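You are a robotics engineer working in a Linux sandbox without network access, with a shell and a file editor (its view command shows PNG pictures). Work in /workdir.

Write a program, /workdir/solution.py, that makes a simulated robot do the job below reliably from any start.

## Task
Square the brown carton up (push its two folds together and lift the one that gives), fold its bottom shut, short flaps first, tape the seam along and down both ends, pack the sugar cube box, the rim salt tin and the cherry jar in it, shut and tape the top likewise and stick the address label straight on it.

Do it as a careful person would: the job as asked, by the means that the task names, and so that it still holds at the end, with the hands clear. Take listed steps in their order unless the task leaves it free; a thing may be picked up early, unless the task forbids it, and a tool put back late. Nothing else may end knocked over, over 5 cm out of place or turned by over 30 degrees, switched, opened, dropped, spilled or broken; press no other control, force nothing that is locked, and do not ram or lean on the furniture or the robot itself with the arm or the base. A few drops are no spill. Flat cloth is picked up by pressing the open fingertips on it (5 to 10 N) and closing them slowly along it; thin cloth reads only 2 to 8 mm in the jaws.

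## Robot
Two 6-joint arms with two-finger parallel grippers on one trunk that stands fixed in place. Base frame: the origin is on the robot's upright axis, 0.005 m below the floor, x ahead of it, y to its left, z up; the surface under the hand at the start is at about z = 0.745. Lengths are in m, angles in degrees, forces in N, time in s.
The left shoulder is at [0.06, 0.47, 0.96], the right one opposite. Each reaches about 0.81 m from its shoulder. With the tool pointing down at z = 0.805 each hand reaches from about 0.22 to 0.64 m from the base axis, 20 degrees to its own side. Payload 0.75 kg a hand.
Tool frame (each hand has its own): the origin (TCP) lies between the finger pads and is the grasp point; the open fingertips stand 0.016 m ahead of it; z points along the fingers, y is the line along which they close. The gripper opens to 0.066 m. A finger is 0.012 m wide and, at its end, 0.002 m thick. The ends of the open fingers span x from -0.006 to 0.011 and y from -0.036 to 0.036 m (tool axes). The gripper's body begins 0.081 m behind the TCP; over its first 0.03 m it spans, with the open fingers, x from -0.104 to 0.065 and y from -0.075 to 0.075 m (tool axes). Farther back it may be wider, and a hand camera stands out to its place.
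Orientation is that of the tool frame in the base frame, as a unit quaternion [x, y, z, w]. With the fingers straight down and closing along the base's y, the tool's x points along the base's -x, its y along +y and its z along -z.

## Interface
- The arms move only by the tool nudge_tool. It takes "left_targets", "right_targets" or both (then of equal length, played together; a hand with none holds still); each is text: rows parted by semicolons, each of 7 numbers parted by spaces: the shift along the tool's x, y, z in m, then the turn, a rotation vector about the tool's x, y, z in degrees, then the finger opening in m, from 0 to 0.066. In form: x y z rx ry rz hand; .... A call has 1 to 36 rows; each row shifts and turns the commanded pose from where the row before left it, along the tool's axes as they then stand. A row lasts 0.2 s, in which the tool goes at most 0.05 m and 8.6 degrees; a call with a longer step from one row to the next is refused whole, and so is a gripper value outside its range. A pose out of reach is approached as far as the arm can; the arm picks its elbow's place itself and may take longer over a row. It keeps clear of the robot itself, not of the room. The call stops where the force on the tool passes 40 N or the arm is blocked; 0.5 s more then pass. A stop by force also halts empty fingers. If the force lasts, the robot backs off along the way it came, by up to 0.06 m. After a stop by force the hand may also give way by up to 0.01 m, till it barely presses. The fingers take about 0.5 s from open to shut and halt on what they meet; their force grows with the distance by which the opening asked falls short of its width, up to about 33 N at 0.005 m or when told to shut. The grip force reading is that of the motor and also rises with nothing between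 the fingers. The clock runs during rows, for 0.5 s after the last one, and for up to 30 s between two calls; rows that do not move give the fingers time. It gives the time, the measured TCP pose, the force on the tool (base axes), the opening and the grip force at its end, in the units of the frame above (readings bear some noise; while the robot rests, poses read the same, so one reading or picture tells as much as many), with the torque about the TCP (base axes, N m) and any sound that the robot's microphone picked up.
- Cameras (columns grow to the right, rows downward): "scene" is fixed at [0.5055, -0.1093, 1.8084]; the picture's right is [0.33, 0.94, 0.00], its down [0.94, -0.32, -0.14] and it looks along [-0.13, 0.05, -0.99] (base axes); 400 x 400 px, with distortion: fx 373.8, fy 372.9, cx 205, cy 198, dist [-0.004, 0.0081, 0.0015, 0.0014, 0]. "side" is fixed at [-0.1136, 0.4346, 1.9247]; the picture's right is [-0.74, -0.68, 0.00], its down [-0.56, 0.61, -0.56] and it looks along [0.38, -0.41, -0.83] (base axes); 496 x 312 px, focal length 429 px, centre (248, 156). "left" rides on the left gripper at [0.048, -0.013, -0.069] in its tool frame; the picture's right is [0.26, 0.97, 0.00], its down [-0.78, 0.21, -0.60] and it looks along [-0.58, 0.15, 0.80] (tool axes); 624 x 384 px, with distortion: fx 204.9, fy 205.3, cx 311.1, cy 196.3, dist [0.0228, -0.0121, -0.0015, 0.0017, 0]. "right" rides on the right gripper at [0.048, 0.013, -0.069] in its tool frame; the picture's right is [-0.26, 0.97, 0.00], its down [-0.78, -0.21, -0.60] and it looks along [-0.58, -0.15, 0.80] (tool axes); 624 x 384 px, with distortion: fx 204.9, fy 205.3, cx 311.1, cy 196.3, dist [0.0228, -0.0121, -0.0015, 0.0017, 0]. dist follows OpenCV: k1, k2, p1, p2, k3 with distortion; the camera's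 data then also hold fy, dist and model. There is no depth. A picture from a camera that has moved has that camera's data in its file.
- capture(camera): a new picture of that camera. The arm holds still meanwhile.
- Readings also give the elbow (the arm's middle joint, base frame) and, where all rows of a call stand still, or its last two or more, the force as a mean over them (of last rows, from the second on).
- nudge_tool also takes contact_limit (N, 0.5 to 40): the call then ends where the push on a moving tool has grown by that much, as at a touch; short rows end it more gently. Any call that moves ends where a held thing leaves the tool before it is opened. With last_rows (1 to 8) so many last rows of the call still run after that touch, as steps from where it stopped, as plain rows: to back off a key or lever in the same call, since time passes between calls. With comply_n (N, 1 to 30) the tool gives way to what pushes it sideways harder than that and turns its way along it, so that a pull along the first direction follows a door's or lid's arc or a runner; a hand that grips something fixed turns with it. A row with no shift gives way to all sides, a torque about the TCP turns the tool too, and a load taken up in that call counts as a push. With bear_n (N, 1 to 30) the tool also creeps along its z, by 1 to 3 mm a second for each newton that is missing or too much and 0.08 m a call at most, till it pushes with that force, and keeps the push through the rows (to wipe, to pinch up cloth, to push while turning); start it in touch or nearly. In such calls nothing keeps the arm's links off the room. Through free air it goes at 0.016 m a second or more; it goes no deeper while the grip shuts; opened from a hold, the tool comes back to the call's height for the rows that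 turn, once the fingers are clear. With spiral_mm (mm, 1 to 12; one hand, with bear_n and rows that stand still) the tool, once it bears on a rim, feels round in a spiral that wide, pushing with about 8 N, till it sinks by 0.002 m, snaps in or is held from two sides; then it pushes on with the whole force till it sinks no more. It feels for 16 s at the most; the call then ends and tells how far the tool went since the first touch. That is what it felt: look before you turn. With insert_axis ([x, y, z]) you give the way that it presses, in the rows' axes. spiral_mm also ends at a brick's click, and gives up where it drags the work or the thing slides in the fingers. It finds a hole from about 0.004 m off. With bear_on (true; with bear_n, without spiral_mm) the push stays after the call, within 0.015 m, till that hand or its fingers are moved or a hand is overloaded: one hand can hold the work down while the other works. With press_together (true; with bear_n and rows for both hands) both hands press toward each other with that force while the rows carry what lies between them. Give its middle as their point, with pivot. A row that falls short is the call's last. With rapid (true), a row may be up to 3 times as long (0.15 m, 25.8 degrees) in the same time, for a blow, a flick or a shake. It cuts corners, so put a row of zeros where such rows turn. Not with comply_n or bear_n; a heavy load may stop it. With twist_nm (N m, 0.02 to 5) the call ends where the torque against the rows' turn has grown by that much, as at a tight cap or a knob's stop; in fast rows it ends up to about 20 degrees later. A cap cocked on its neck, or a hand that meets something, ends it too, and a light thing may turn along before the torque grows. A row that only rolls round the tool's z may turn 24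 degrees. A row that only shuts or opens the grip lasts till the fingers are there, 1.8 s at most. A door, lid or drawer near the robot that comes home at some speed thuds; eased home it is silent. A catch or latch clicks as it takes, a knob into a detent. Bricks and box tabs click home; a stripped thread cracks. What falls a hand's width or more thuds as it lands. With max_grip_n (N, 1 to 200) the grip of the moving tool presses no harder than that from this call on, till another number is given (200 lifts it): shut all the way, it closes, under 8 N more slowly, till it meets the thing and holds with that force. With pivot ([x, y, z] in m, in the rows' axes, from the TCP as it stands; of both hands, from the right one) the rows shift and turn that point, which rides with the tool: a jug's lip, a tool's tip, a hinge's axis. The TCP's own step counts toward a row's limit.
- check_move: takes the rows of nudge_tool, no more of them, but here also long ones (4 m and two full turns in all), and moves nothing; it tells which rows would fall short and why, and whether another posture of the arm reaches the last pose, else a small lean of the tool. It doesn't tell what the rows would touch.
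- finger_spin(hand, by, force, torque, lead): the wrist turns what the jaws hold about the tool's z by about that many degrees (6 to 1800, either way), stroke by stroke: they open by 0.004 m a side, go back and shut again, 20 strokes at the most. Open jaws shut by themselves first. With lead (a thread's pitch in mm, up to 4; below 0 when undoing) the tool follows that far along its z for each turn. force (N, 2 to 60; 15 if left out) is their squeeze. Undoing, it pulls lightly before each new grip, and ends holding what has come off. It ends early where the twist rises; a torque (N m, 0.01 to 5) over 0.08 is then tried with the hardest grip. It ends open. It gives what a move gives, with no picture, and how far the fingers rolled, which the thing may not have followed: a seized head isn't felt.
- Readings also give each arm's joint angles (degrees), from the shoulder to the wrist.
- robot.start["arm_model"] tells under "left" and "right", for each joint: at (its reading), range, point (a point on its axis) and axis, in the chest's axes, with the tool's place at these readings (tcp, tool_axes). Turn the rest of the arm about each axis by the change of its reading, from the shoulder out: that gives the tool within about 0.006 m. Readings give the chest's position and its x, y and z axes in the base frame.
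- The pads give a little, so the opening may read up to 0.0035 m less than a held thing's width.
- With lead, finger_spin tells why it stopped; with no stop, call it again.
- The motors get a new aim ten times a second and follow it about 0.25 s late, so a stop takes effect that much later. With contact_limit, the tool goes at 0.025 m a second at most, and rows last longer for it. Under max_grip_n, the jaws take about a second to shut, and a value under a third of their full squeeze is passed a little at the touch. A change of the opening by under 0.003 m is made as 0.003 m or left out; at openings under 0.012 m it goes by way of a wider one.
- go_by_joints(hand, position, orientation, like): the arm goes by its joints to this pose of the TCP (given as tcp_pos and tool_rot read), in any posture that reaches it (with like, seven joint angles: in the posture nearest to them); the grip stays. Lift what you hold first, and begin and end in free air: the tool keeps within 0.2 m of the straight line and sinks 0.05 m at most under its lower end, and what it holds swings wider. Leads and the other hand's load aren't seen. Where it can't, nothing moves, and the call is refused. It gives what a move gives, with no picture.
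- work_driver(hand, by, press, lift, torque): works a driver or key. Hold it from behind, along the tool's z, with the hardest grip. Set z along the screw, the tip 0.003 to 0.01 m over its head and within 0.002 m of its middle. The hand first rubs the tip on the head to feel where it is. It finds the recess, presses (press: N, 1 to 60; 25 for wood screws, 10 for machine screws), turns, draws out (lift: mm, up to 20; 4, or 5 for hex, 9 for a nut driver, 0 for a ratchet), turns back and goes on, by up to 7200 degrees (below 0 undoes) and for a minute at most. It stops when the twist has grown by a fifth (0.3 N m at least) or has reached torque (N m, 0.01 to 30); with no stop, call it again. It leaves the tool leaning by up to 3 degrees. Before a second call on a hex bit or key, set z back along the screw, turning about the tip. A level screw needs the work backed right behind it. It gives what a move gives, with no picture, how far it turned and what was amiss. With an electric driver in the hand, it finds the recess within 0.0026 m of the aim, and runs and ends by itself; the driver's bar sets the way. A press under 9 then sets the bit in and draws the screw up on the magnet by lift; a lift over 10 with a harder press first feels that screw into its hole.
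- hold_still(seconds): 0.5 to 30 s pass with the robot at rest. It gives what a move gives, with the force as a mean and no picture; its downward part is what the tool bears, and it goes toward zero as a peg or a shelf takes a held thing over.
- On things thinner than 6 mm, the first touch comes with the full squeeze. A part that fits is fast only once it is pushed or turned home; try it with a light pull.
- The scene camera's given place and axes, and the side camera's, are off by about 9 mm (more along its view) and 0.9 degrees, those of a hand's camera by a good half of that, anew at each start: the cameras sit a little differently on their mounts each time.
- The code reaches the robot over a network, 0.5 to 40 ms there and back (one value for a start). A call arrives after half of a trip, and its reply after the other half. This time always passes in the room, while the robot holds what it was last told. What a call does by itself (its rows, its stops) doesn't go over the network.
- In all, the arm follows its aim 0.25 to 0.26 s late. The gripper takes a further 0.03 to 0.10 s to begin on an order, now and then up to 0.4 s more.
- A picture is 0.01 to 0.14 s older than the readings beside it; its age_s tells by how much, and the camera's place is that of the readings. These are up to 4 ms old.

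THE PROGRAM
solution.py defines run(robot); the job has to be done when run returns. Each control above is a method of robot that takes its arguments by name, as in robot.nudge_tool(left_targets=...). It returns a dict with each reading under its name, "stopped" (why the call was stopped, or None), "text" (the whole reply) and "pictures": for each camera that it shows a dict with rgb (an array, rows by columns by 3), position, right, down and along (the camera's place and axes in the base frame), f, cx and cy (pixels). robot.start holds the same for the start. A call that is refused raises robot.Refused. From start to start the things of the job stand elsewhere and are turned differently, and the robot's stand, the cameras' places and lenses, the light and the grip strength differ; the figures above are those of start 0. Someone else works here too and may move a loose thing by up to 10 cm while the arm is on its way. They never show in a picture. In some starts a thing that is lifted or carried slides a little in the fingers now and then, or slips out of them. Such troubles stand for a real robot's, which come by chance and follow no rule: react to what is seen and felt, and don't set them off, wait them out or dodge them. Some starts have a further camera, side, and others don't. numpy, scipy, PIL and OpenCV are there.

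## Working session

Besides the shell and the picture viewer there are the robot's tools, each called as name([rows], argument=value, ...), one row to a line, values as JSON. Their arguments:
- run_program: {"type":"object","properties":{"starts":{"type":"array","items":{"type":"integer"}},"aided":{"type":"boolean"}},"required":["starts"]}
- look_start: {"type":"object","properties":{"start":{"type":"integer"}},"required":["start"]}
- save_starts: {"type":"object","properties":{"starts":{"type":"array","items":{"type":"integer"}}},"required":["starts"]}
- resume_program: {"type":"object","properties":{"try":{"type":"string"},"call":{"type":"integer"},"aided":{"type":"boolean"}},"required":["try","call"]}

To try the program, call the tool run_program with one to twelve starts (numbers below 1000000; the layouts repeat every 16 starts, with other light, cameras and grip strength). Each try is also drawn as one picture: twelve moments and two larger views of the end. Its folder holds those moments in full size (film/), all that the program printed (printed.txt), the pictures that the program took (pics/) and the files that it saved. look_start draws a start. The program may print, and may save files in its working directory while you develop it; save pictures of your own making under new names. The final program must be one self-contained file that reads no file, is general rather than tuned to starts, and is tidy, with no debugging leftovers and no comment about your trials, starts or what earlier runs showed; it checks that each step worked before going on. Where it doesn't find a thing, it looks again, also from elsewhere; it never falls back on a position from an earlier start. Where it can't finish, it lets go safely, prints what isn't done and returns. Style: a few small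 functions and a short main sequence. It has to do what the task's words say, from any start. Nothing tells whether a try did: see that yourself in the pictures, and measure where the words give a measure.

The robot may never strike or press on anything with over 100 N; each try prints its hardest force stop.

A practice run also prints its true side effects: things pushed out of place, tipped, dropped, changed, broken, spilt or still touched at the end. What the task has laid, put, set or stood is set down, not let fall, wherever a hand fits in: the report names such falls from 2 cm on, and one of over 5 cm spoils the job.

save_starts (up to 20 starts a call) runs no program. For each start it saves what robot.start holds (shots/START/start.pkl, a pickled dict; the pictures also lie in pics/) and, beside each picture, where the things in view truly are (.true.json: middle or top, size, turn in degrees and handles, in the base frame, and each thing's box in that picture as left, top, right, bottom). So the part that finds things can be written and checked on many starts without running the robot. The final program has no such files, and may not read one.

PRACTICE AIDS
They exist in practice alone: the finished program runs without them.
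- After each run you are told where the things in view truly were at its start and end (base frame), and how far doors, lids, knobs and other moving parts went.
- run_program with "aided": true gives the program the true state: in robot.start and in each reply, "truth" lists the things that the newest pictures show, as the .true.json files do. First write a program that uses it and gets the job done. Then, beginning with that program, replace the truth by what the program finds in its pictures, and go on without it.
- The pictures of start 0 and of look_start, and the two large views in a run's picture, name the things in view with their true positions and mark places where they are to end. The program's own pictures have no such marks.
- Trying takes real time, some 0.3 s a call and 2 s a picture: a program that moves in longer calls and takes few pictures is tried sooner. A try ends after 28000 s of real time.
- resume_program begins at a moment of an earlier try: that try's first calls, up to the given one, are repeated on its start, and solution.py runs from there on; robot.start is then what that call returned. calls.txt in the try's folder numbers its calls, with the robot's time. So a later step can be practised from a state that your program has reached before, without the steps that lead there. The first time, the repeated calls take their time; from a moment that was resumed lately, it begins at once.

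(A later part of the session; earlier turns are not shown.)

```bash
cd /workdir && cat src/45_flaps.py src/50_tape.py
```

```text
# ---------------------------------------------------------------- folding the flaps

def on_flap(inward, angle, reach, along, gap):
    """A point a gap outside the flap that folds along `inward`, when that is folded by an angle."""
    cos, sin = np.cos(np.radians(angle)), np.sin(np.radians(angle))
    hinge = -inward * (0.122, 0.087, 0) + Z * (0.056 if inward[1] else 0.0515) + along * np.abs(np.cross(Z, inward))
    return hinge + reach * (sin * inward + cos * Z) + gap * (sin * Z - cos * inward)


def crease_short_flaps(rig, frame, fold, roll):
    """Folds both short flaps in by an angle and lets them spring back. With a roll, the right hand pushes with a pad."""
    left, right = rig.arms
    left.grip, right.grip = OPEN, 0.05 if roll else 0.0

    def left_tips(angle, gap):
        return tips(on_flap(X, angle, 0.064, 0, gap + 0.003), 0, np.interp(angle, (0, 30, 70), (3, 21, 55)))

    def right_tips(angle, gap):
        side = 0.002 if roll else np.interp(angle, (0, 90), (0.012, 0.003))
        reach = np.interp(angle, (0, 60), (0.068, 0.061))
        return shift(-right.grip / 2) @ tips(on_flap(-X, angle, reach, 0, gap + side), 0, 90, roll)

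    def routes(stages):
        return {left: [frame @ left_tips(*stage) for stage in stages],
                right: [frame @ right_tips(*stage) for stage in stages]}

    folding = routes([(0, 0.022), *((angle, 0) for angle in range(0, fold + 1, 10))])
    rig.enter(folding)
    rig.move(folding, step=0.008)
    rig.move(routes([(angle, 0) for angle in range(fold, fold // 3, -12)]), step=0.008)
    rig.move({left: [shift(z=0.01) @ left.aim @ shift(z=-0.06)], right: [shift(z=0.07) @ right.aim]}, step=0.02)


def press_front_flap(rig, frame, along):
    """Presses the front flap down with the right hand, which begins at some place along it and ends clear of the left."""
    def press(angle, gap=0.002):
        reach, aside = np.interp(angle, (40, 70), (0.071, 0.062)), np.interp(angle, (70, 80), (along, 0.05))
        return frame @ tips(on_flap(Y, angle, reach, aside, gap), 90, np.interp(angle, (0, 60, 80, 90), (45, 60, 60, 80)))

    right, route = rig.right, [press(0, 0.04), *map(press, range(0, 91, 10))]
    right.grip = 0.03
    rig.enter({right: route}, frame[2, 3] + 0.19)
    rig.move({right: route})


def press_back_flap(rig, frame):
    """Presses the back flap down with the left hand, which stays astride the seam and relieves the right."""
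    left = rig.left
    route = [frame @ tips(on_flap(-Y, angle, 0.065, -0.048, gap), -28, 40) @ shift(y=-0.034)
             for angle, gap in ((25, 0.03), *((angle, 0.004) for angle in range(30, 91, 10)))]
    left.grip = OPEN
    rig.enter({left: route}, frame[2, 3] + 0.19)
    rig.move({left: route})
    rig.bear(left, 8)
    rig.rise(rig.right)


def fold_long_flaps(rig, frame):
    """Folds the long flaps over the short ones, which the right hand holds down meanwhile."""
    left, right = rig.arms
    pinch = [frame @ shift(x, 0.087, 0.056) @ turn(X, angle) @ tips([0, 0, 0.06], 0, 12)
             for x, angle in ((-0.17, 0), *((-0.09, angle) for angle in range(0, 71, 10)))]
    wedge = [frame @ shift(0.065, y, z) @ turn(X, 30) @ tips([0, 0, 0], 0, 51, -90) @ shift(y=0.019)
             for y, z in ((0.027, 0.19), (0.027, 0.047), (0.013, 0.097), (0.013, 0.19))]
    left.grip, right.grip = 0.05, 0.036
    rig.enter({left: pinch}, frame[2, 3] + 0.1)
    rig.move({left: pinch[1:2]})
    rig.jaws(left, 0)
    rig.holds(left, 0.0005, 0.008, "flap")
    rig.enter({right: wedge}, frame[2, 3] + 0.19)
    rig.move({right: wedge[1:2]})
    rig.move({left: pinch[1:6]}, step=0.008, degrees=4)
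    rig.move({right: wedge[2:]})
    rig.move({left: pinch[6:]}, step=0.008, degrees=4)
    press_front_flap(rig, frame, -0.07)
    rig.jaws(left, 0.02)
    rig.move({left: [left.aim @ shift(z=-0.07)]})
    press_back_flap(rig, frame)


def bring_carton(cell, yaws, work):
    """Slides the carton to the handiest place at one of these angles with room for some work on it, unless it has that.

    If one slide does not get it there, it is taken half of the way first."""
    carton = cell.carton

    def ways(end, share):
        return [(carton, between(carton.pose, end, share), corner, dip, aslant)
                for corner in (1, -1) for dip, aslant in ((9, 45), (35, 45), (9, 25), (30, 25), (45, 30), (45, 18))]

    def work_on_the_carton(rig, end, share):
        rig.fill(apply(end, carton.points))
        work(rig, carton.at(end))
        rig.also(slide, ways(end, share))

    for least, worth in ((0.005, (0.015, 5)), (0.001, (0.008, 3)), *[(-0.003, (0.004, 2))] * 3):
        turned = min(yaws) - 6 < yaw_of(carton.pose) < max(yaws) + 6
        if turned and possible(cell, work, [(carton,)], cell.besides(carton), least):
            return carton
        try:
            end, share = make_room(cell, work_on_the_carton, itertools.product(work_places(carton, yaws), [1]))
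        except Cramped:
            end, share = make_room(cell, work_on_the_carton, itertools.product(work_places(carton, yaws), [0.5]))
        if np.any(np.greater(apart(carton.pose, end), worth)):
            _, carton.pose, *_ = perform(cell, slide, ways(end, share), cell.besides(carton))
            cell.locate(carton)
    raise Failed("the carton does not slide")


def creasings(carton):
    """The options for each pass over the short flaps. An untaped carton gets a gentle one first."""
    passes = ((30, (90, -90)), (110, [0]))[SHUT in carton.ends:]
    return [[(carton.frame, fold, roll) for roll in rolls] for fold, rolls in passes]


def room_to_crease(rig, carton):
    """Counts the room for creasing a carton that may come to stand a little turned."""
    for yaw in (4, -4):
        for options in creasings(carton.at(carton.pose @ turn(Z, yaw)))[::-1]:
            rig.also(crease_short_flaps, options)


def crease(cell):
    """Folds the short flaps at the carton's upper end."""
    carton = cell.carton
    for i in range(len(creasings(carton))):
        if not possible(cell, crease_short_flaps, creasings(carton)[i], cell.besides(carton), -0.001):
            bring_carton(cell, ACROSS, room_to_crease)
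        perform(cell, crease_short_flaps, creasings(carton)[i], cell.besides(carton))
        cell.locate(carton)


def tapings(carton):
    return itertools.product([carton.frame], (118, 106), (0, 15, 30))


def room_to_tape(rig, *way):
    """Counts the room for taping with a gun that may droop in the fingers."""
    for droop in (22, 0):
        hold_gun(rig.right, inverse(GUN_GRASP) @ turn(Y, droop, GUN_PADS))
        run_tape(rig, *way)


def place_for_taping(cell):
    """Brings the carton to where it can be shut, and taped even if the shutting shifts it a little."""
    def close(rig, carton):
        fold_long_flaps(rig, carton.frame)
        for stray in (np.eye(4), place(0.004, 0.012, 0, 4)):
            room_to_tape(rig, carton.frame @ stray, 106, 15)

    bring_carton(cell, ASLANT, close)


def shut(cell):
    """Folds the long flaps down; the left hand stays on them."""
    carton = cell.carton
    fold_long_flaps(cell, carton.frame)
    cell.locate(Carton(carton.pose, 0, carton.ends[0], SHUT), arms=[cell.right])


def flaps_down(left):
    """Whether the left hand bears on flaps that lie flat."""
    return left.push.any() and -0.012 < left.lag[2] < 0.009


def tape(cell):
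    """Tapes the seam. Unless the flaps are held down where that can be done, the carton is first placed and shut anew."""
    carton, gun = cell.carton, cell.things["gun"]
    if not (flaps_down(cell.left) and possible(cell, room_to_tape, tapings(carton), cell.besides(carton, gun), -0.004)):
        cell.let_go(cell.left)
        cell.locate(carton)
        if cell.shows(TAPED):
            return
        place_for_taping(cell)
        press_front_flap(cell, carton.frame, 0.05)
        press_back_flap(cell, carton.frame)
        cell.locate(carton, arms=[cell.right])
        require(flaps_down(cell.left), "the flaps do not go down")
    free(cell, gun, take_gun, lambda moved: [(moved,)])
    take_gun(cell, gun)
    perform(cell, run_tape, tapings(carton), cell.besides(carton, gun))
    cell.put_back(cell.right)
    cell.locate(carton)
    require(cell.shows(TAPED), "the tape is not on the seam")


# ---------------------------------------------------------------- the tape gun

GUN_GRASP = tips([-0.034, -0.019, 0.0186], 0, 56, 180)
GUN_PADS, GUN_HUB = (-0.033, 0, 0.022), ring(0.038, 0.053, 0.036, 0.008, 100)
GUN_BALLS = np.array([(0.01, 0, 0.029, 0), (-0.14, -0.019, 0.029, 0.018), (-0.1, -0.019, 0.029, 0.018),
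                      (0.11, -0.025, 0.029, 0.028), (0.14, -0.051, 0.012, 0.013), (0.14, -0.051, 0.046, 0.013),
                      *((*point, 0.031) for point in ring(0.027, 0.029, 0.033, 0.008, 6))])
TAPED = [(line(-0.11, 0.11, 0, SHUT), line(-0.11, 0.11, y, SHUT), WARM, 0.25) for y in (-0.05, 0.05)]
ROLLER, ON_WALL, ON_TOP = shift(0.14, -0.051, 0.029), LONG + 0.0125, SHUT + 0.012


def shove_gun(rig, gun, end, dip, roll):
    """Slides the tape gun over the table by its handle."""
    right, grasp = rig.right, tips([-0.052, -0.019, 0.018], 0, dip, roll)
    rig.stand(apply(end, [(0.033, 0.008, 0), (-0.04, 0.008, 0)]))
    right.grip = 0.05
    rig.enter({right: [shift(z=0.15) @ gun.pose @ grasp, gun.pose @ grasp, end @ grasp]})
    rig.confirm(right, gun)
    rig.move({right: [gun.pose @ shift(z=0.05) @ grasp, gun.pose @ grasp]})
    rig.jaws(right, 0)
    rig.holds(right, 0.015, 0.028, gun.name)
    rig.move({right: [between(gun.pose, end, share) @ grasp for share in (0.5, 1)]}, step=0.008, degrees=2)
    rig.jaws(right, 0.05)
    rig.move({right: [shift(z=0.15) @ end @ grasp]}, step=0.02)


def hold_gun(arm, seat):
    """Notes that a hand holds the tape gun at a pose in the tool's frame."""
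    arm.held, arm.load = seat, (0.42, np.c_[apply(seat, GUN_BALLS[:, :3]), GUN_BALLS[:, 3]])


def check_gun(rig):
    """Measures how the tape gun has slid and swung in the fingers, by the outline of its roll's red hub."""
    right = rig.right
    rig.holds(right, 0.015, 0.028, "tape gun")
    for view in rig.look(right):
        view.figure = np.clip((view.tone - view.camera.card) @ RED / 0.5, 0, 1.1)
        fits = []
        for rough in (-10, 0, 10, 20):
            def seat(numbers):
                return inverse(GUN_GRASP) @ shift(*numbers[:3]) @ turn(Y, rough + numbers[3], GUN_PADS)

            numbers, hits = fit_edges([view], lambda trial: apply(right.pose @ seat(trial), GUN_HUB),
                                      np.array([0.01, 0.004, 0.01, 10]), (36, 24, 14, 8, 5, 4))
            fits.append((hits, seat(numbers * (1, 0, 1, 1))))
        hits, seat = max(fits, key=lambda fit: fit[0])
        require(hits > 14, "the tape gun has slipped in the fingers")
        hold_gun(right, seat)


def take_gun(rig, gun):
    """Lifts the tape gun by its handle, close to the roll."""
    right = rig.right
    right.grip = 0.045
    rig.enter({right: [gun.pose @ shift(-0.03, 0, 0.15) @ GUN_GRASP, gun.pose @ GUN_GRASP]})
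    rig.confirm(right, gun)
    rig.move({right: [gun.pose @ shift(z=0.07) @ GUN_GRASP, gun.pose @ GUN_GRASP]})
    rig.settle(right)
    rig.jaws(right, 0)
    rig.holds(right, 0.015, 0.028, gun.name)
    right.taken = right.q
    hold_gun(right, inverse(GUN_GRASP))
    rig.move({right: [gun.pose @ shift(z=0.09) @ GUN_GRASP]}, step=0.008)
    check_gun(rig)


def return_gun(cell):
    gun = cell.things["gun"]
    cell.find(gun, [], gun.pose[:3, 3], 0.1, [cell.right])
    if np.any(np.greater(apart(gun.pose, cell.gun_home), (0.025, 12))):
        perform(cell, remove, removals(gun, cell.gun_home), cell.besides(gun))
        gun.pose = cell.gun_home
        cell.confirm(cell.right, gun)


def roller_at(frame, seat, x, z, angle, push_x=0.0, push_z=0.0):
    """The hand's pose that has the gun's roller at (x, z) of the carton with its handle at an angle from the way it goes,
    allowing for how the grip gives under the roller's push."""
    handle = -heading(0, angle)
    roller = shift(x, 0, z)
    roller[:3, :3] = np.column_stack([-handle, np.cross(Y, handle), -Y])
    hand, push = roller @ inverse(seat @ ROLLER), np.array([push_x, 0, push_z])
    pads = apply(hand, (0, 0, 0.012))
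    torque = np.cross(roller[:3, 3] - pads, push) @ hand[:3, 0]
    return frame @ shift(*0.002 * push) @ turn(hand[:3, 0], 20 * torque, pads) @ hand


def run_tape(rig, frame, angle, aside):
    """Rolls tape up the far end wall, along the seam and down the near one, and cuts it. The left hand holds the carton."""
    left, right = rig.arms
    low = max(0.015, ROBOT_BASE[1][2] - 0.031 - frame[2, 3])
    onto = [(0.16, 0.12, 100), (0.155, 0.012, angle), (ON_WALL, 0.012, angle)]
    up = [(ON_WALL, 0.012, angle, -4.5), (ON_WALL, 0.048, angle, -4.5), (ON_WALL, ON_TOP, angle - 8, -3),
          (0.095, ON_TOP, 84, 0, -6), (0.06, ON_TOP, 80, 0, -6)]
    along = [(-0.122, ON_TOP, 80, 0, -6), (-0.122, ON_TOP, 78), (-0.13, ON_TOP, 45), (-0.141, 0.064, 25),
             (-0.142, 0.04, 22), (-ON_WALL, 0.04, 22, 4.5), (-ON_WALL, low, 22, 4.5)]
    cut = [(-0.142, low, 40), (-0.15, 0, 65), (-0.165, -0.015, 75)]

    def route(stages):
        return [roller_at(frame, right.held, *stage) for stage in stages]

    rig.enter({right: route(onto + up + along + cut)})
    check_gun(rig)
    rig.move({right: route(onto)})
    rig.leave(0.1 * (right.goal[2] - PUSHING_ELBOW))
    rig.bear(left, 18)
    rig.move({right: route(up)}, step=0.005, degrees=2.5)
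    rig.bear(left, 0)
    left.grip, beside = 0.0, frame @ tips([-0.03, 0.066, 0.06], -35, 32, -30)
    rig.move({left: [shift(z=0.025) @ left.aim, shift(z=0.02) @ beside, beside]})
    rig.bear(left, 22)
    rig.move({right: route(along)}, step=0.005, degrees=2.5)
    away = frame @ shift(*-0.075 * heading(-aside)) @ inverse(frame) @ route(cut)[-1]
    rig.move({right: [*route(cut), away]}, step=0.006, degrees=3)
    rig.move({right: [shift(z=0.06) @ away, *route([(-0.17, 0.11, 75), (0.05, 0.12, 80)])]}, step=0.015)
    rig.bear(left, 0)
    rig.move({left: [shift(z=0.03) @ beside @ shift(z=-0.03)]})
```

```bash
cd /workdir && cat src/20_view.py src/22_things.py src/25_eyes.py
```

```text
# ---------------------------------------------------------------- cameras

class Camera:
    """A camera, its seat (on the tool, or in the room if it has no arm) and the tone in which it shows card."""

    def __init__(self, name, start, arm=None):
        data = start["pictures"][name]
        self.name, self.arm, self.card = name, arm, None
        self.focal = np.array([data["f"], data.get("fy", data["f"])])
        self.centre = np.array([data["cx"], data["cy"]]) - 0.5
        self.dist = np.array(data.get("dist", np.zeros(5)), float)
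        self.seat = shift(*data["position"])
        self.seat[:3, :3] = Rotation.from_matrix(np.column_stack([data["right"], data["down"], data["along"]])).as_matrix()
        if arm:
            self.seat = inverse(arm.pose) @ self.seat

    def look(self, robot):
        return View(self, robot.capture(camera=self.name)["pictures"][self.name]["rgb"])


class View:
    """One picture, as logarithms of its colours, and the place it was taken from."""

    def __init__(self, camera, rgb):
        self.camera = camera
        self.tone = np.log(cv2.GaussianBlur(rgb.astype(np.float32), (0, 0), 0.8) + 6)
        self.reading = camera.arm and camera.arm.reading
        self.settle()

    def settle(self):
        """Places the view by what is now known about its camera and arm."""
        arm = self.camera.arm
        self.pose = arm.fk(self.reading + arm.offset) @ self.camera.seat if arm else self.camera.seat

    @cached_property
    def figure(self):
        """How much each pixel looks like what is sought: card, unless set otherwise. The robot counts as unknown."""
        relative = self.tone - self.camera.card
        card = np.clip(1 + (relative[..., 0] - relative[..., 2]) / 0.36, -0.1, 1.1)
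        dark = ((relative[..., 0] < -0.55) & (card < 0.45)).astype(np.uint8)
        card[cv2.dilate(cv2.erode(dark, np.ones((5, 5))), np.ones((9, 9))) > 0] = np.nan
        return card

    def project(self, points):
        x, y, z = np.moveaxis((points - self.pose[:3, 3]) @ self.pose[:3, :3], -1, 0)
        x, y = np.where(z > 0.01, (x, y), 9) / np.maximum(z, 0.01)
        k1, k2, p1, p2, k3 = self.camera.dist
        r = np.minimum(x * x + y * y, 4)
        gain = 1 + r * (k1 + r * (k2 + r * k3)) + 2 * np.clip(p1 * y + p2 * x, -0.1, 0.1)
        return np.stack([x * gain + p2 * r, y * gain + p1 * r], -1) * self.camera.focal + self.camera.centre


def sample(image, pixels):
    """The image's values at any array of pixels; not a number outside it."""
    flat = np.clip(pixels, -9, 9999).astype(np.float32).reshape(-1, pixels.shape[-2], 2)
    values = cv2.remap(image, flat, None, cv2.INTER_LINEAR, borderValue=(np.nan,) * 4)
    return values.reshape(pixels.shape[:-1] + image.shape[2:])


def outline(view, corners):
    """Points along the silhouette of a convex body, as mixes of its corners, with their outward normals."""
    rays = corners - view.pose[:3, 3]
    ahead = unit(np.sum(rays / np.linalg.norm(rays, axis=1)[:, None], 0))
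    across = np.linalg.svd([ahead])[2][1:]
    ring = cv2.convexHull((rays @ across.T / np.maximum(rays @ ahead, 1e-3)[:, None]).astype(np.float32),
                          returnPoints=False)[:, 0]
    single, mixes, steps = np.eye(len(corners)), [], []
    lengths = np.linalg.norm(corners[ring] - corners[np.roll(ring, 1)], axis=1)
    for a, b, count in zip(ring, np.roll(ring, 1), lengths // min(0.012, 0.9 * lengths.max())):
        for share in np.linspace(0.05, 0.95, int(count)):
            mixes.append(single[a] + share * (single[b] - single[a]))
            steps.append(0.001 * unit(corners[b] - corners[a]))
    points = np.array(mixes) @ corners
    pixels = view.project(points)
    normals = (view.project(points + steps) - pixels)[:, ::-1] * (1, -1)
    outward = pixels - view.project(0.99 * points + 0.01 * corners.mean(0))
    normals *= (np.sign(np.sum(normals * outward, 1)) / (np.linalg.norm(normals, axis=1) + 1e-9))[:, None]
    return np.array(mixes), pixels, normals


def figure_edges(view, corners, reach):
    """Where the figure ends in a picture, within `reach` pixels of the body's expected silhouette."""
    mixes, pixels, normals = outline(view, corners)
    steps = np.arange(-reach - 3, reach + 3.1, 0.5)
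    profiles = sample(view.figure, pixels[:, None] + normals[:, None] * steps[:, None])
    falls = np.nan_to_num(sliding_window_view(profiles, 13, axis=1) @ np.sign(np.arange(6, -7, -1)) / 6)
    best = np.argmax(falls - 0.15 * np.abs(steps[6:-6]) / max(reach, 10), 1)
    seen = falls.max(1) > 0.5
    return mixes[seen], (pixels + normals * steps[6:-6][best, None])[seen], normals[seen]


def fit_edges(views, body, spread, reaches, further=list):
    """Fits the numbers that `body` turns into corners to the figure's edges. Gives them, and how many edge points agree."""
    guess = np.zeros(len(spread))
    for reach in reaches:
        found = [figure_edges(view, body(guess * spread), reach) for view in views]

        def misses(trial):
            corners = body(trial * spread)
            return [np.sum((view.project(mixes @ corners) - pixels) * normals, 1)
                    for view, (mixes, pixels, normals) in zip(views, found)]

        def costs(trial):
            miss = np.hstack(misses(trial)) / max(0.7, reach / 6)
            return np.r_[np.sign(miss) * np.sqrt(np.log1p(miss ** 2)), trial, further()]

        guess = least_squares(costs, guess, max_nfev=8).x
    return guess * spread, np.sum(np.abs(np.hstack(misses(guess))) < 2)


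# ---------------------------------------------------------------- finding things by their looks

WARM, RED, GREEN, YELLOW, BRIGHT = np.array([[1, 0, -1], [1, -1, 0], [-1, 1, 0], [0, 1, -1], [0, 1, 0]], np.float32)
ROUND = [np.nan]


def ring(radius, z, x=0.0, y=0.0, count=16):
    angles = np.arange(count) * 2 * np.pi / count
    return np.c_[x + radius * np.cos(angles), y + radius * np.sin(angles), np.full(count, z)]


def arc(radius, z, degrees):
    return np.array([radius * heading(yaw) + z * Z for yaw in np.linspace(-degrees, degrees, 9)])


def line(x0, x1, y, z, count=8):
    return np.linspace((x0, y, z), (x1, y, z), count)


def border(x0, x1, y0, y1, z, gap):
    """Points just inside the sides of a level rectangle, and points just outside them."""
    xs, ys = np.linspace(x0, x1, 7)[1:-1], np.linspace(y0, y1, 7)[1:-1]
    return [np.r_[grid(xs, (y0 - out, y1 + out), [z]), grid((x0 - out, x1 + out), ys, [z])] for out in (-gap, gap)]


def likeness(views, marks, spots, floor):
    """How well the best views show a thing at each spot (x, y, yaw), from 0 to 1.

    A mark is two rows of points on the thing, the colour in which the first should exceed the second
    (None: any), and by how much. The marks of a round thing turn to face each view."""
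    scores = np.ones((len(views), len(spots)))
    for score, view in zip(scores, views):
        facing = np.arctan2(view.pose[1, 3] - spots[:, 1:2], view.pose[0, 3] - spots[:, :1])
        yaws = np.where(np.isnan(spots[:, 2:]), facing, np.radians(spots[:, 2:]))
        alive, cos, sin = np.arange(len(spots)), np.cos(yaws), np.sin(yaws)
        for inner, outer, colour, contrast in marks:
            x, y, z = np.r_[inner, outer].T
            for i in np.array_split(alive, 1 + len(alive) // 2000) if len(alive) else []:
                points = [spots[i, :1] + cos[i] * x - sin[i] * y, spots[i, 1:2] + sin[i] * x + cos[i] * y,
                          floor + z + 0 * cos[i]]
                tones = sample(view.tone, view.project(np.stack(points, -1)))
                step = np.nan_to_num(tones[:, :len(inner)] - tones[:, len(inner):])
                step = np.abs(step).max(-1) if colour is None else step @ colour
                score[i] *= np.tanh(np.maximum(1.25 * step / contrast - 0.25, 0)).mean(1)
            alive = np.flatnonzero(score)
    return np.sort(scores ** (1 / len(marks)), 0)[-3:].mean(0)


def search(views, marks, floor, xs, ys, yaws):
    """The pose at which a thing shows best in a region, and its likeness there. The first two marks guide the search."""
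    spots = grid(xs, ys, yaws)
    scores = likeness(views, marks[:2], spots, floor)
    around = grid(*[(axis[1] - axis[0]) * np.array([-1, 0, 1]) if len(axis) > 1 else [0] for axis in (xs, ys, yaws)])
    for keep, scale in ((400, 0.33), (40, 0.33), (20, 0.2), (10, 0.12), (5, 0.07), (3, 0.04)):
        spots = (spots[np.argsort(scores)[-keep:], None] + scale * around).reshape(-1, 3)
        scores = likeness(views, marks, spots, floor)
    x, y, yaw = spots[np.argmax(scores)]
    return place(x, y, floor, np.nan_to_num(yaw)), scores.max()


# ---------------------------------------------------------------- the things of the job

LONG, WIDE, SHUT, UNFOLDED = 0.124, 0.089, 0.0585, 0.142
FLAT = np.array([(side * x, y, z) for side in (-1, 1) for x, y, z in (
    (0.141, 0.118, 0), (0.141, 0.118, 0.004), (0.137, 0.118, 0.007), (0.141, -0.052, 0.012),
    (0.141, -0.288, 0.013), (0.137, -0.288, 0.007), (0.141, -0.119, 0))])


class Thing:
    """Something on the table: its looks, the boxes that hold it, and its level pose once that is known."""

    def __init__(self, name, marks, boxes, pitch, yaws=ROUND):
        self.name, self.marks, self.boxes, self.pitch, self.yaws = name, marks, np.array(boxes), pitch, np.array(yaws)
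        self.pose, self.round = None, yaws is ROUND

    @cached_property
    def points(self):
        return np.vstack([grid(*(np.linspace(low, high, 2 + int((high - low) / 0.05)) for low, high in box.T))
                          for box in self.boxes])

    def at(self, pose):
        """The same thing, imagined elsewhere."""
        other = copy.copy(self)
        other.pose = pose
        return other

    def grown(self):
        return Thing(self.name, None, self.boxes + [[-0.008], [0.008]], None).at(self.pose)

    def spot(self, views, near, reach, yaw=None):
        """Whether the thing is found within some reach of a point of the table, and near a yaw if one is given."""
        steps, yaws = span(reach, self.pitch), self.yaws if yaw is None or self.round else yaw + span(20, 10)
        pose, score = search(views, self.marks, near[2], near[0] + steps, near[1] + steps, yaws)
        if score > 0.3:
            self.pose = pose
        return score > 0.3


class Carton(Thing):
    """The squared carton. In its own frame x runs along the seams and z toward the flaps that are next to shut;
    its ends lie `below` and `above` its middle, and it is rolled about x."""

    def __init__(self, pose, roll, below, above):
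        self.roll, self.ends, self.skew = roll, (below, above), 0.0
        own = np.r_[grid((-LONG, LONG), (-0.084, 0.084), (0.004 - below, above - 0.004)),
                    grid((-0.119, 0.119), (-WIDE, WIDE), (-below, above))]
        self.stance = shift(z=-apply(turn(X, roll), own)[:, 2].min()) @ turn(X, roll)
        self.corners, self.shear = apply(self.stance, own), np.outer(own[:, 1], X)
        super().__init__("carton", None, [[self.corners.min(0), self.corners.max(0)]], None)
        self.pose = pose

    @property
    def frame(self):
        return self.pose @ self.stance


def known_things():
    rows = {0.225: (-0.14, -0.043, 0.055, 0.153), 0.135: (-0.143, -0.045, 0.055), 0.062: (-0.085, 0.103)}
    drawings = [(u, v, 0) for v, row in rows.items() for u in row]
    board = shift(-0.0965) @ turn(Y, -62) @ turn(Z, -90)
    text, seam = line(-0.027, 0.027, 0.0085, 0.034), line(-0.04, 0.04, -0.011, 0.034)
    handle = line(-0.145, -0.04, -0.019, 0.045)
    things = {
        "flat": Thing("flat carton", [(*border(-0.142, 0.142, -0.29, 0.12, 0, gap), WARM, 0.25) for gap in (0.045, 0.02)],
                      [[(-0.142, -0.29, 0), (0.142, 0.12, 0.013)]], 0.02, range(-48, 49, 8)),
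        "sugar": Thing("sugar cube box",
                       [(text, text + 0.011 * Y, RED, 0.12), (text, text - 0.011 * Y, RED, 0.12),
                        (seam + 0.007 * Y, seam, BRIGHT, 0.15), (seam - 0.008 * Y, seam, BRIGHT, 0.15),
                        (seam + 0.031 * Y, seam + 0.049 * Y, None, 0.12),
                        (*border(-0.045, 0.045, -0.025, 0.025, 0.034, 0.003), None, 0.15)],
                       [[(-0.045, -0.025, 0), (0.045, 0.025, 0.034)]], 0.007, range(0, 360, 15)),
        "tin": Thing("rim salt tin",
                     [(arc(0.027, 0.017, 50), arc(0.045, 0, 80), GREEN, 0.25),
                      (arc(0.027, 0.017, 50), arc(0.005, 0.034, 50), GREEN, 0.25),
                      (arc(0.0265, 0.026, 65), arc(0.023, 0.034, 70), GREEN, 0.2),
                      (arc(0.026, 0.009, 65), arc(0.03, 0.001, 75), GREEN, 0.2),
                      (ring(0.024, 0.034), ring(0.029, 0.034), None, 0.2)],
                     [[(-0.027, -0.027, 0), (0.027, 0.027, 0.034)]], 0.008),
        "jar": Thing("cherry jar",
                     [(ring(0.008, 0.06), ring(0.042, 0.06), YELLOW, 0.5),
                      (ring(0.016, 0.06), ring(0.034, 0.055), YELLOW, 0.5),
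                      (ring(0.0205, 0.06), ring(0.0275, 0.056), YELLOW, 0.5)],
                     [[(-0.025, -0.025, 0), (0.025, 0.025, 0.06)]], 0.008),
        "feeder": Thing("label feeder",
                        [(grid([-0.005, 0.02, 0.04], [-0.027, 0.027], [0.075]),
                          grid([-0.005, 0.02, 0.04], [-0.049, 0.049], [0.075]), BRIGHT, 0.8),
                         (grid([0.04], [-0.027, 0, 0.027], [0.075]), grid([0.071], [-0.045, 0, 0.045], [0.075]),
                          BRIGHT, 0.8),
                         (*border(-0.057, 0.057, -0.038, 0.038, 0.075, 0.003), BRIGHT, 0.7)],
                        [[(-0.033, -0.06, 0), (0.085, 0.06, 0.075)], [(-0.057, -0.038, 0.07), (0, 0.038, 0.075)]], 0.01,
                        range(-90, 91, 10)),
        "gun": Thing("tape gun",
                     [(ring(0.018, 0.054, 0.036, 0.008), ring(0.075, 0.054, 0.036, 0.008), RED, 0.35),
                      (np.r_[handle, handle], np.r_[handle - 0.035 * Y, handle + 0.035 * Y], RED, 0.35),
                      (ring(0.033, 0.054, 0.036, 0.008), ring(0.042, 0.054, 0.036, 0.008), RED - YELLOW, 0.5),
                      (np.r_[handle - 0.007 * Y, handle + 0.007 * Y],
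                       np.r_[handle - 0.015 * Y, handle + 0.015 * Y], None, 0.4)],
                     [[(-0.154, -0.03, 0), (-0.02, -0.008, 0.045)], [(-0.022, -0.047, 0), (0.088, 0.063, 0.058)],
                      [(0.07, -0.063, 0), (0.154, 0.01, 0.058)]], 0.015, range(-90, 91, 8)),
        "leaflet": Thing("leaflet", [(apply(board, drawings), apply(board @ shift(*off), drawings), WARM, 0.3)
                                     for off in ((-0.045, 0.04), (0.045, -0.045), (0.05, 0.03), (-0.05, -0.035))],
                         [[(-0.0965 + 0.0235 * i, -0.21, 0), (0.0965, 0.21, 0.0442 * (i + 1))] for i in range(6)], 0.02,
                         range(-40, 41, 8))}
    things["flat"].corners, things["flat"].shear = FLAT, 0 * FLAT
    return things


# ---------------------------------------------------------------- the survey

SURVEY = [((0.37, 0.12, 1.1, -90, 90, -60), (0.42, -0.34, 1.11, -40, 50, 30)),
          ((0.3, 0.06, 1.03, -30, 80, -30), (0.43, -0.46, 1.0, 0, 100, 90)),
          ((0.26, 0.21, 1.02, -50, 90, -60), (0.28, -0.28, 0.99, 20, 90, 30)),
          ((0.27, 0.08, 1.03, -30, 30, 90), (0.31, -0.31, 1.0, 0, 60, -30)),
          ((0.39, 0.23, 1.09, -40, 100, 60), (0.41, -0.37, 0.99, -10, 30, -90)),
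          ((0.26, 0.07, 0.96, -70, 80, 90), (0.44, -0.33, 1.06, 50, 100, -60)),
          ((0.43, 0.02, 0.97, -70, 50, 60), (0.28, -0.44, 1.0, 90, 30, 90)),
          ((0.38, 0.23, 0.98, -70, 50, -30), (0.26, -0.53, 1.06, 20, 50, 0))]
FINGER_CORNERS = np.array([(0.0067, -0.0339, 0.016), (0.0067, 0.0339, 0.016)])


def finger_corners(views):
    """The pixels at which a hand's camera shows the far corners of its open fingertips."""
    view = views[0]
    brightest = np.exp(np.max([view.tone[..., 0] for view in views], 0))
    hand = view.pose @ inverse(view.camera.seat)
    corners = []
    for corner in FINGER_CORNERS:
        expected, beyond = view.project(apply(hand, [corner, corner * (1.07, 0.99, 1.06)]))
        pixels = (expected + grid(np.arange(-36, 37), np.arange(-36, 37))).astype(int)
        values = brightest[pixels[:, 1], pixels[:, 0]]
        dark = pixels[values < np.percentile(values, [1, 80]) @ (0.6, 0.4)]
        ahead = dark @ unit(beyond - expected)
        corners.append(dark[ahead > ahead.max() - 1].mean(0))
    return np.array(corners)


def calibrate(views, rough):
    """Learns the errors of all cameras and joints from the flat carton's outline. Gives its exact place."""
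    albums = {view.camera: [other for other in views if other.camera is view.camera] for view in views}
    inside = apply(rough, grid(np.linspace(-0.11, 0.11, 12), np.linspace(-0.25, 0.08, 16), [0]))
    for camera, album in albums.items():
        tones = np.vstack([sample(view.tone, view.project(inside)) for view in album])
        camera.card = np.median(tones[tones @ WARM > 0.38], 0)
    seats = {camera: camera.seat for camera in albums}
    fingers = {album[0]: finger_corners(album) for camera, album in albums.items() if camera.arm}

    def body(numbers):
        for camera, errors in zip(albums, numbers[4:].reshape(-1, 12)):
            camera.seat = seats[camera] @ twist(errors[:6])
            if camera.arm:
                camera.arm.offset = errors[6:]
        for view in views:
            view.settle()
        return apply(rough @ place(*numbers[:4]), FLAT)

    def finger_misses():
        return 3 * np.ravel([view.project(apply(view.pose @ inverse(view.camera.seat), FINGER_CORNERS)) - pixels
                             for view, pixels in fingers.items()])

    on_arm = (0.008, 0.008, 0.012, 0.012, 0.012, 0.012, 0.02, 0.012, 0.012, 0.06, 0.03, 0.03)
    fixed = (0.008, 0.008, 0.015, 0.02, 0.02, 0.02, 0, 0, 0, 0, 0, 0)
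    spread = np.hstack([(0.1, 0.1, 0.005, 20)] + [on_arm if camera.arm else fixed for camera in albums])
    numbers, _ = fit_edges(views, body, spread, (36, 24, 14, 8, 5, 4), finger_misses)
    body(numbers)
    return rough @ place(*numbers[:4])
```

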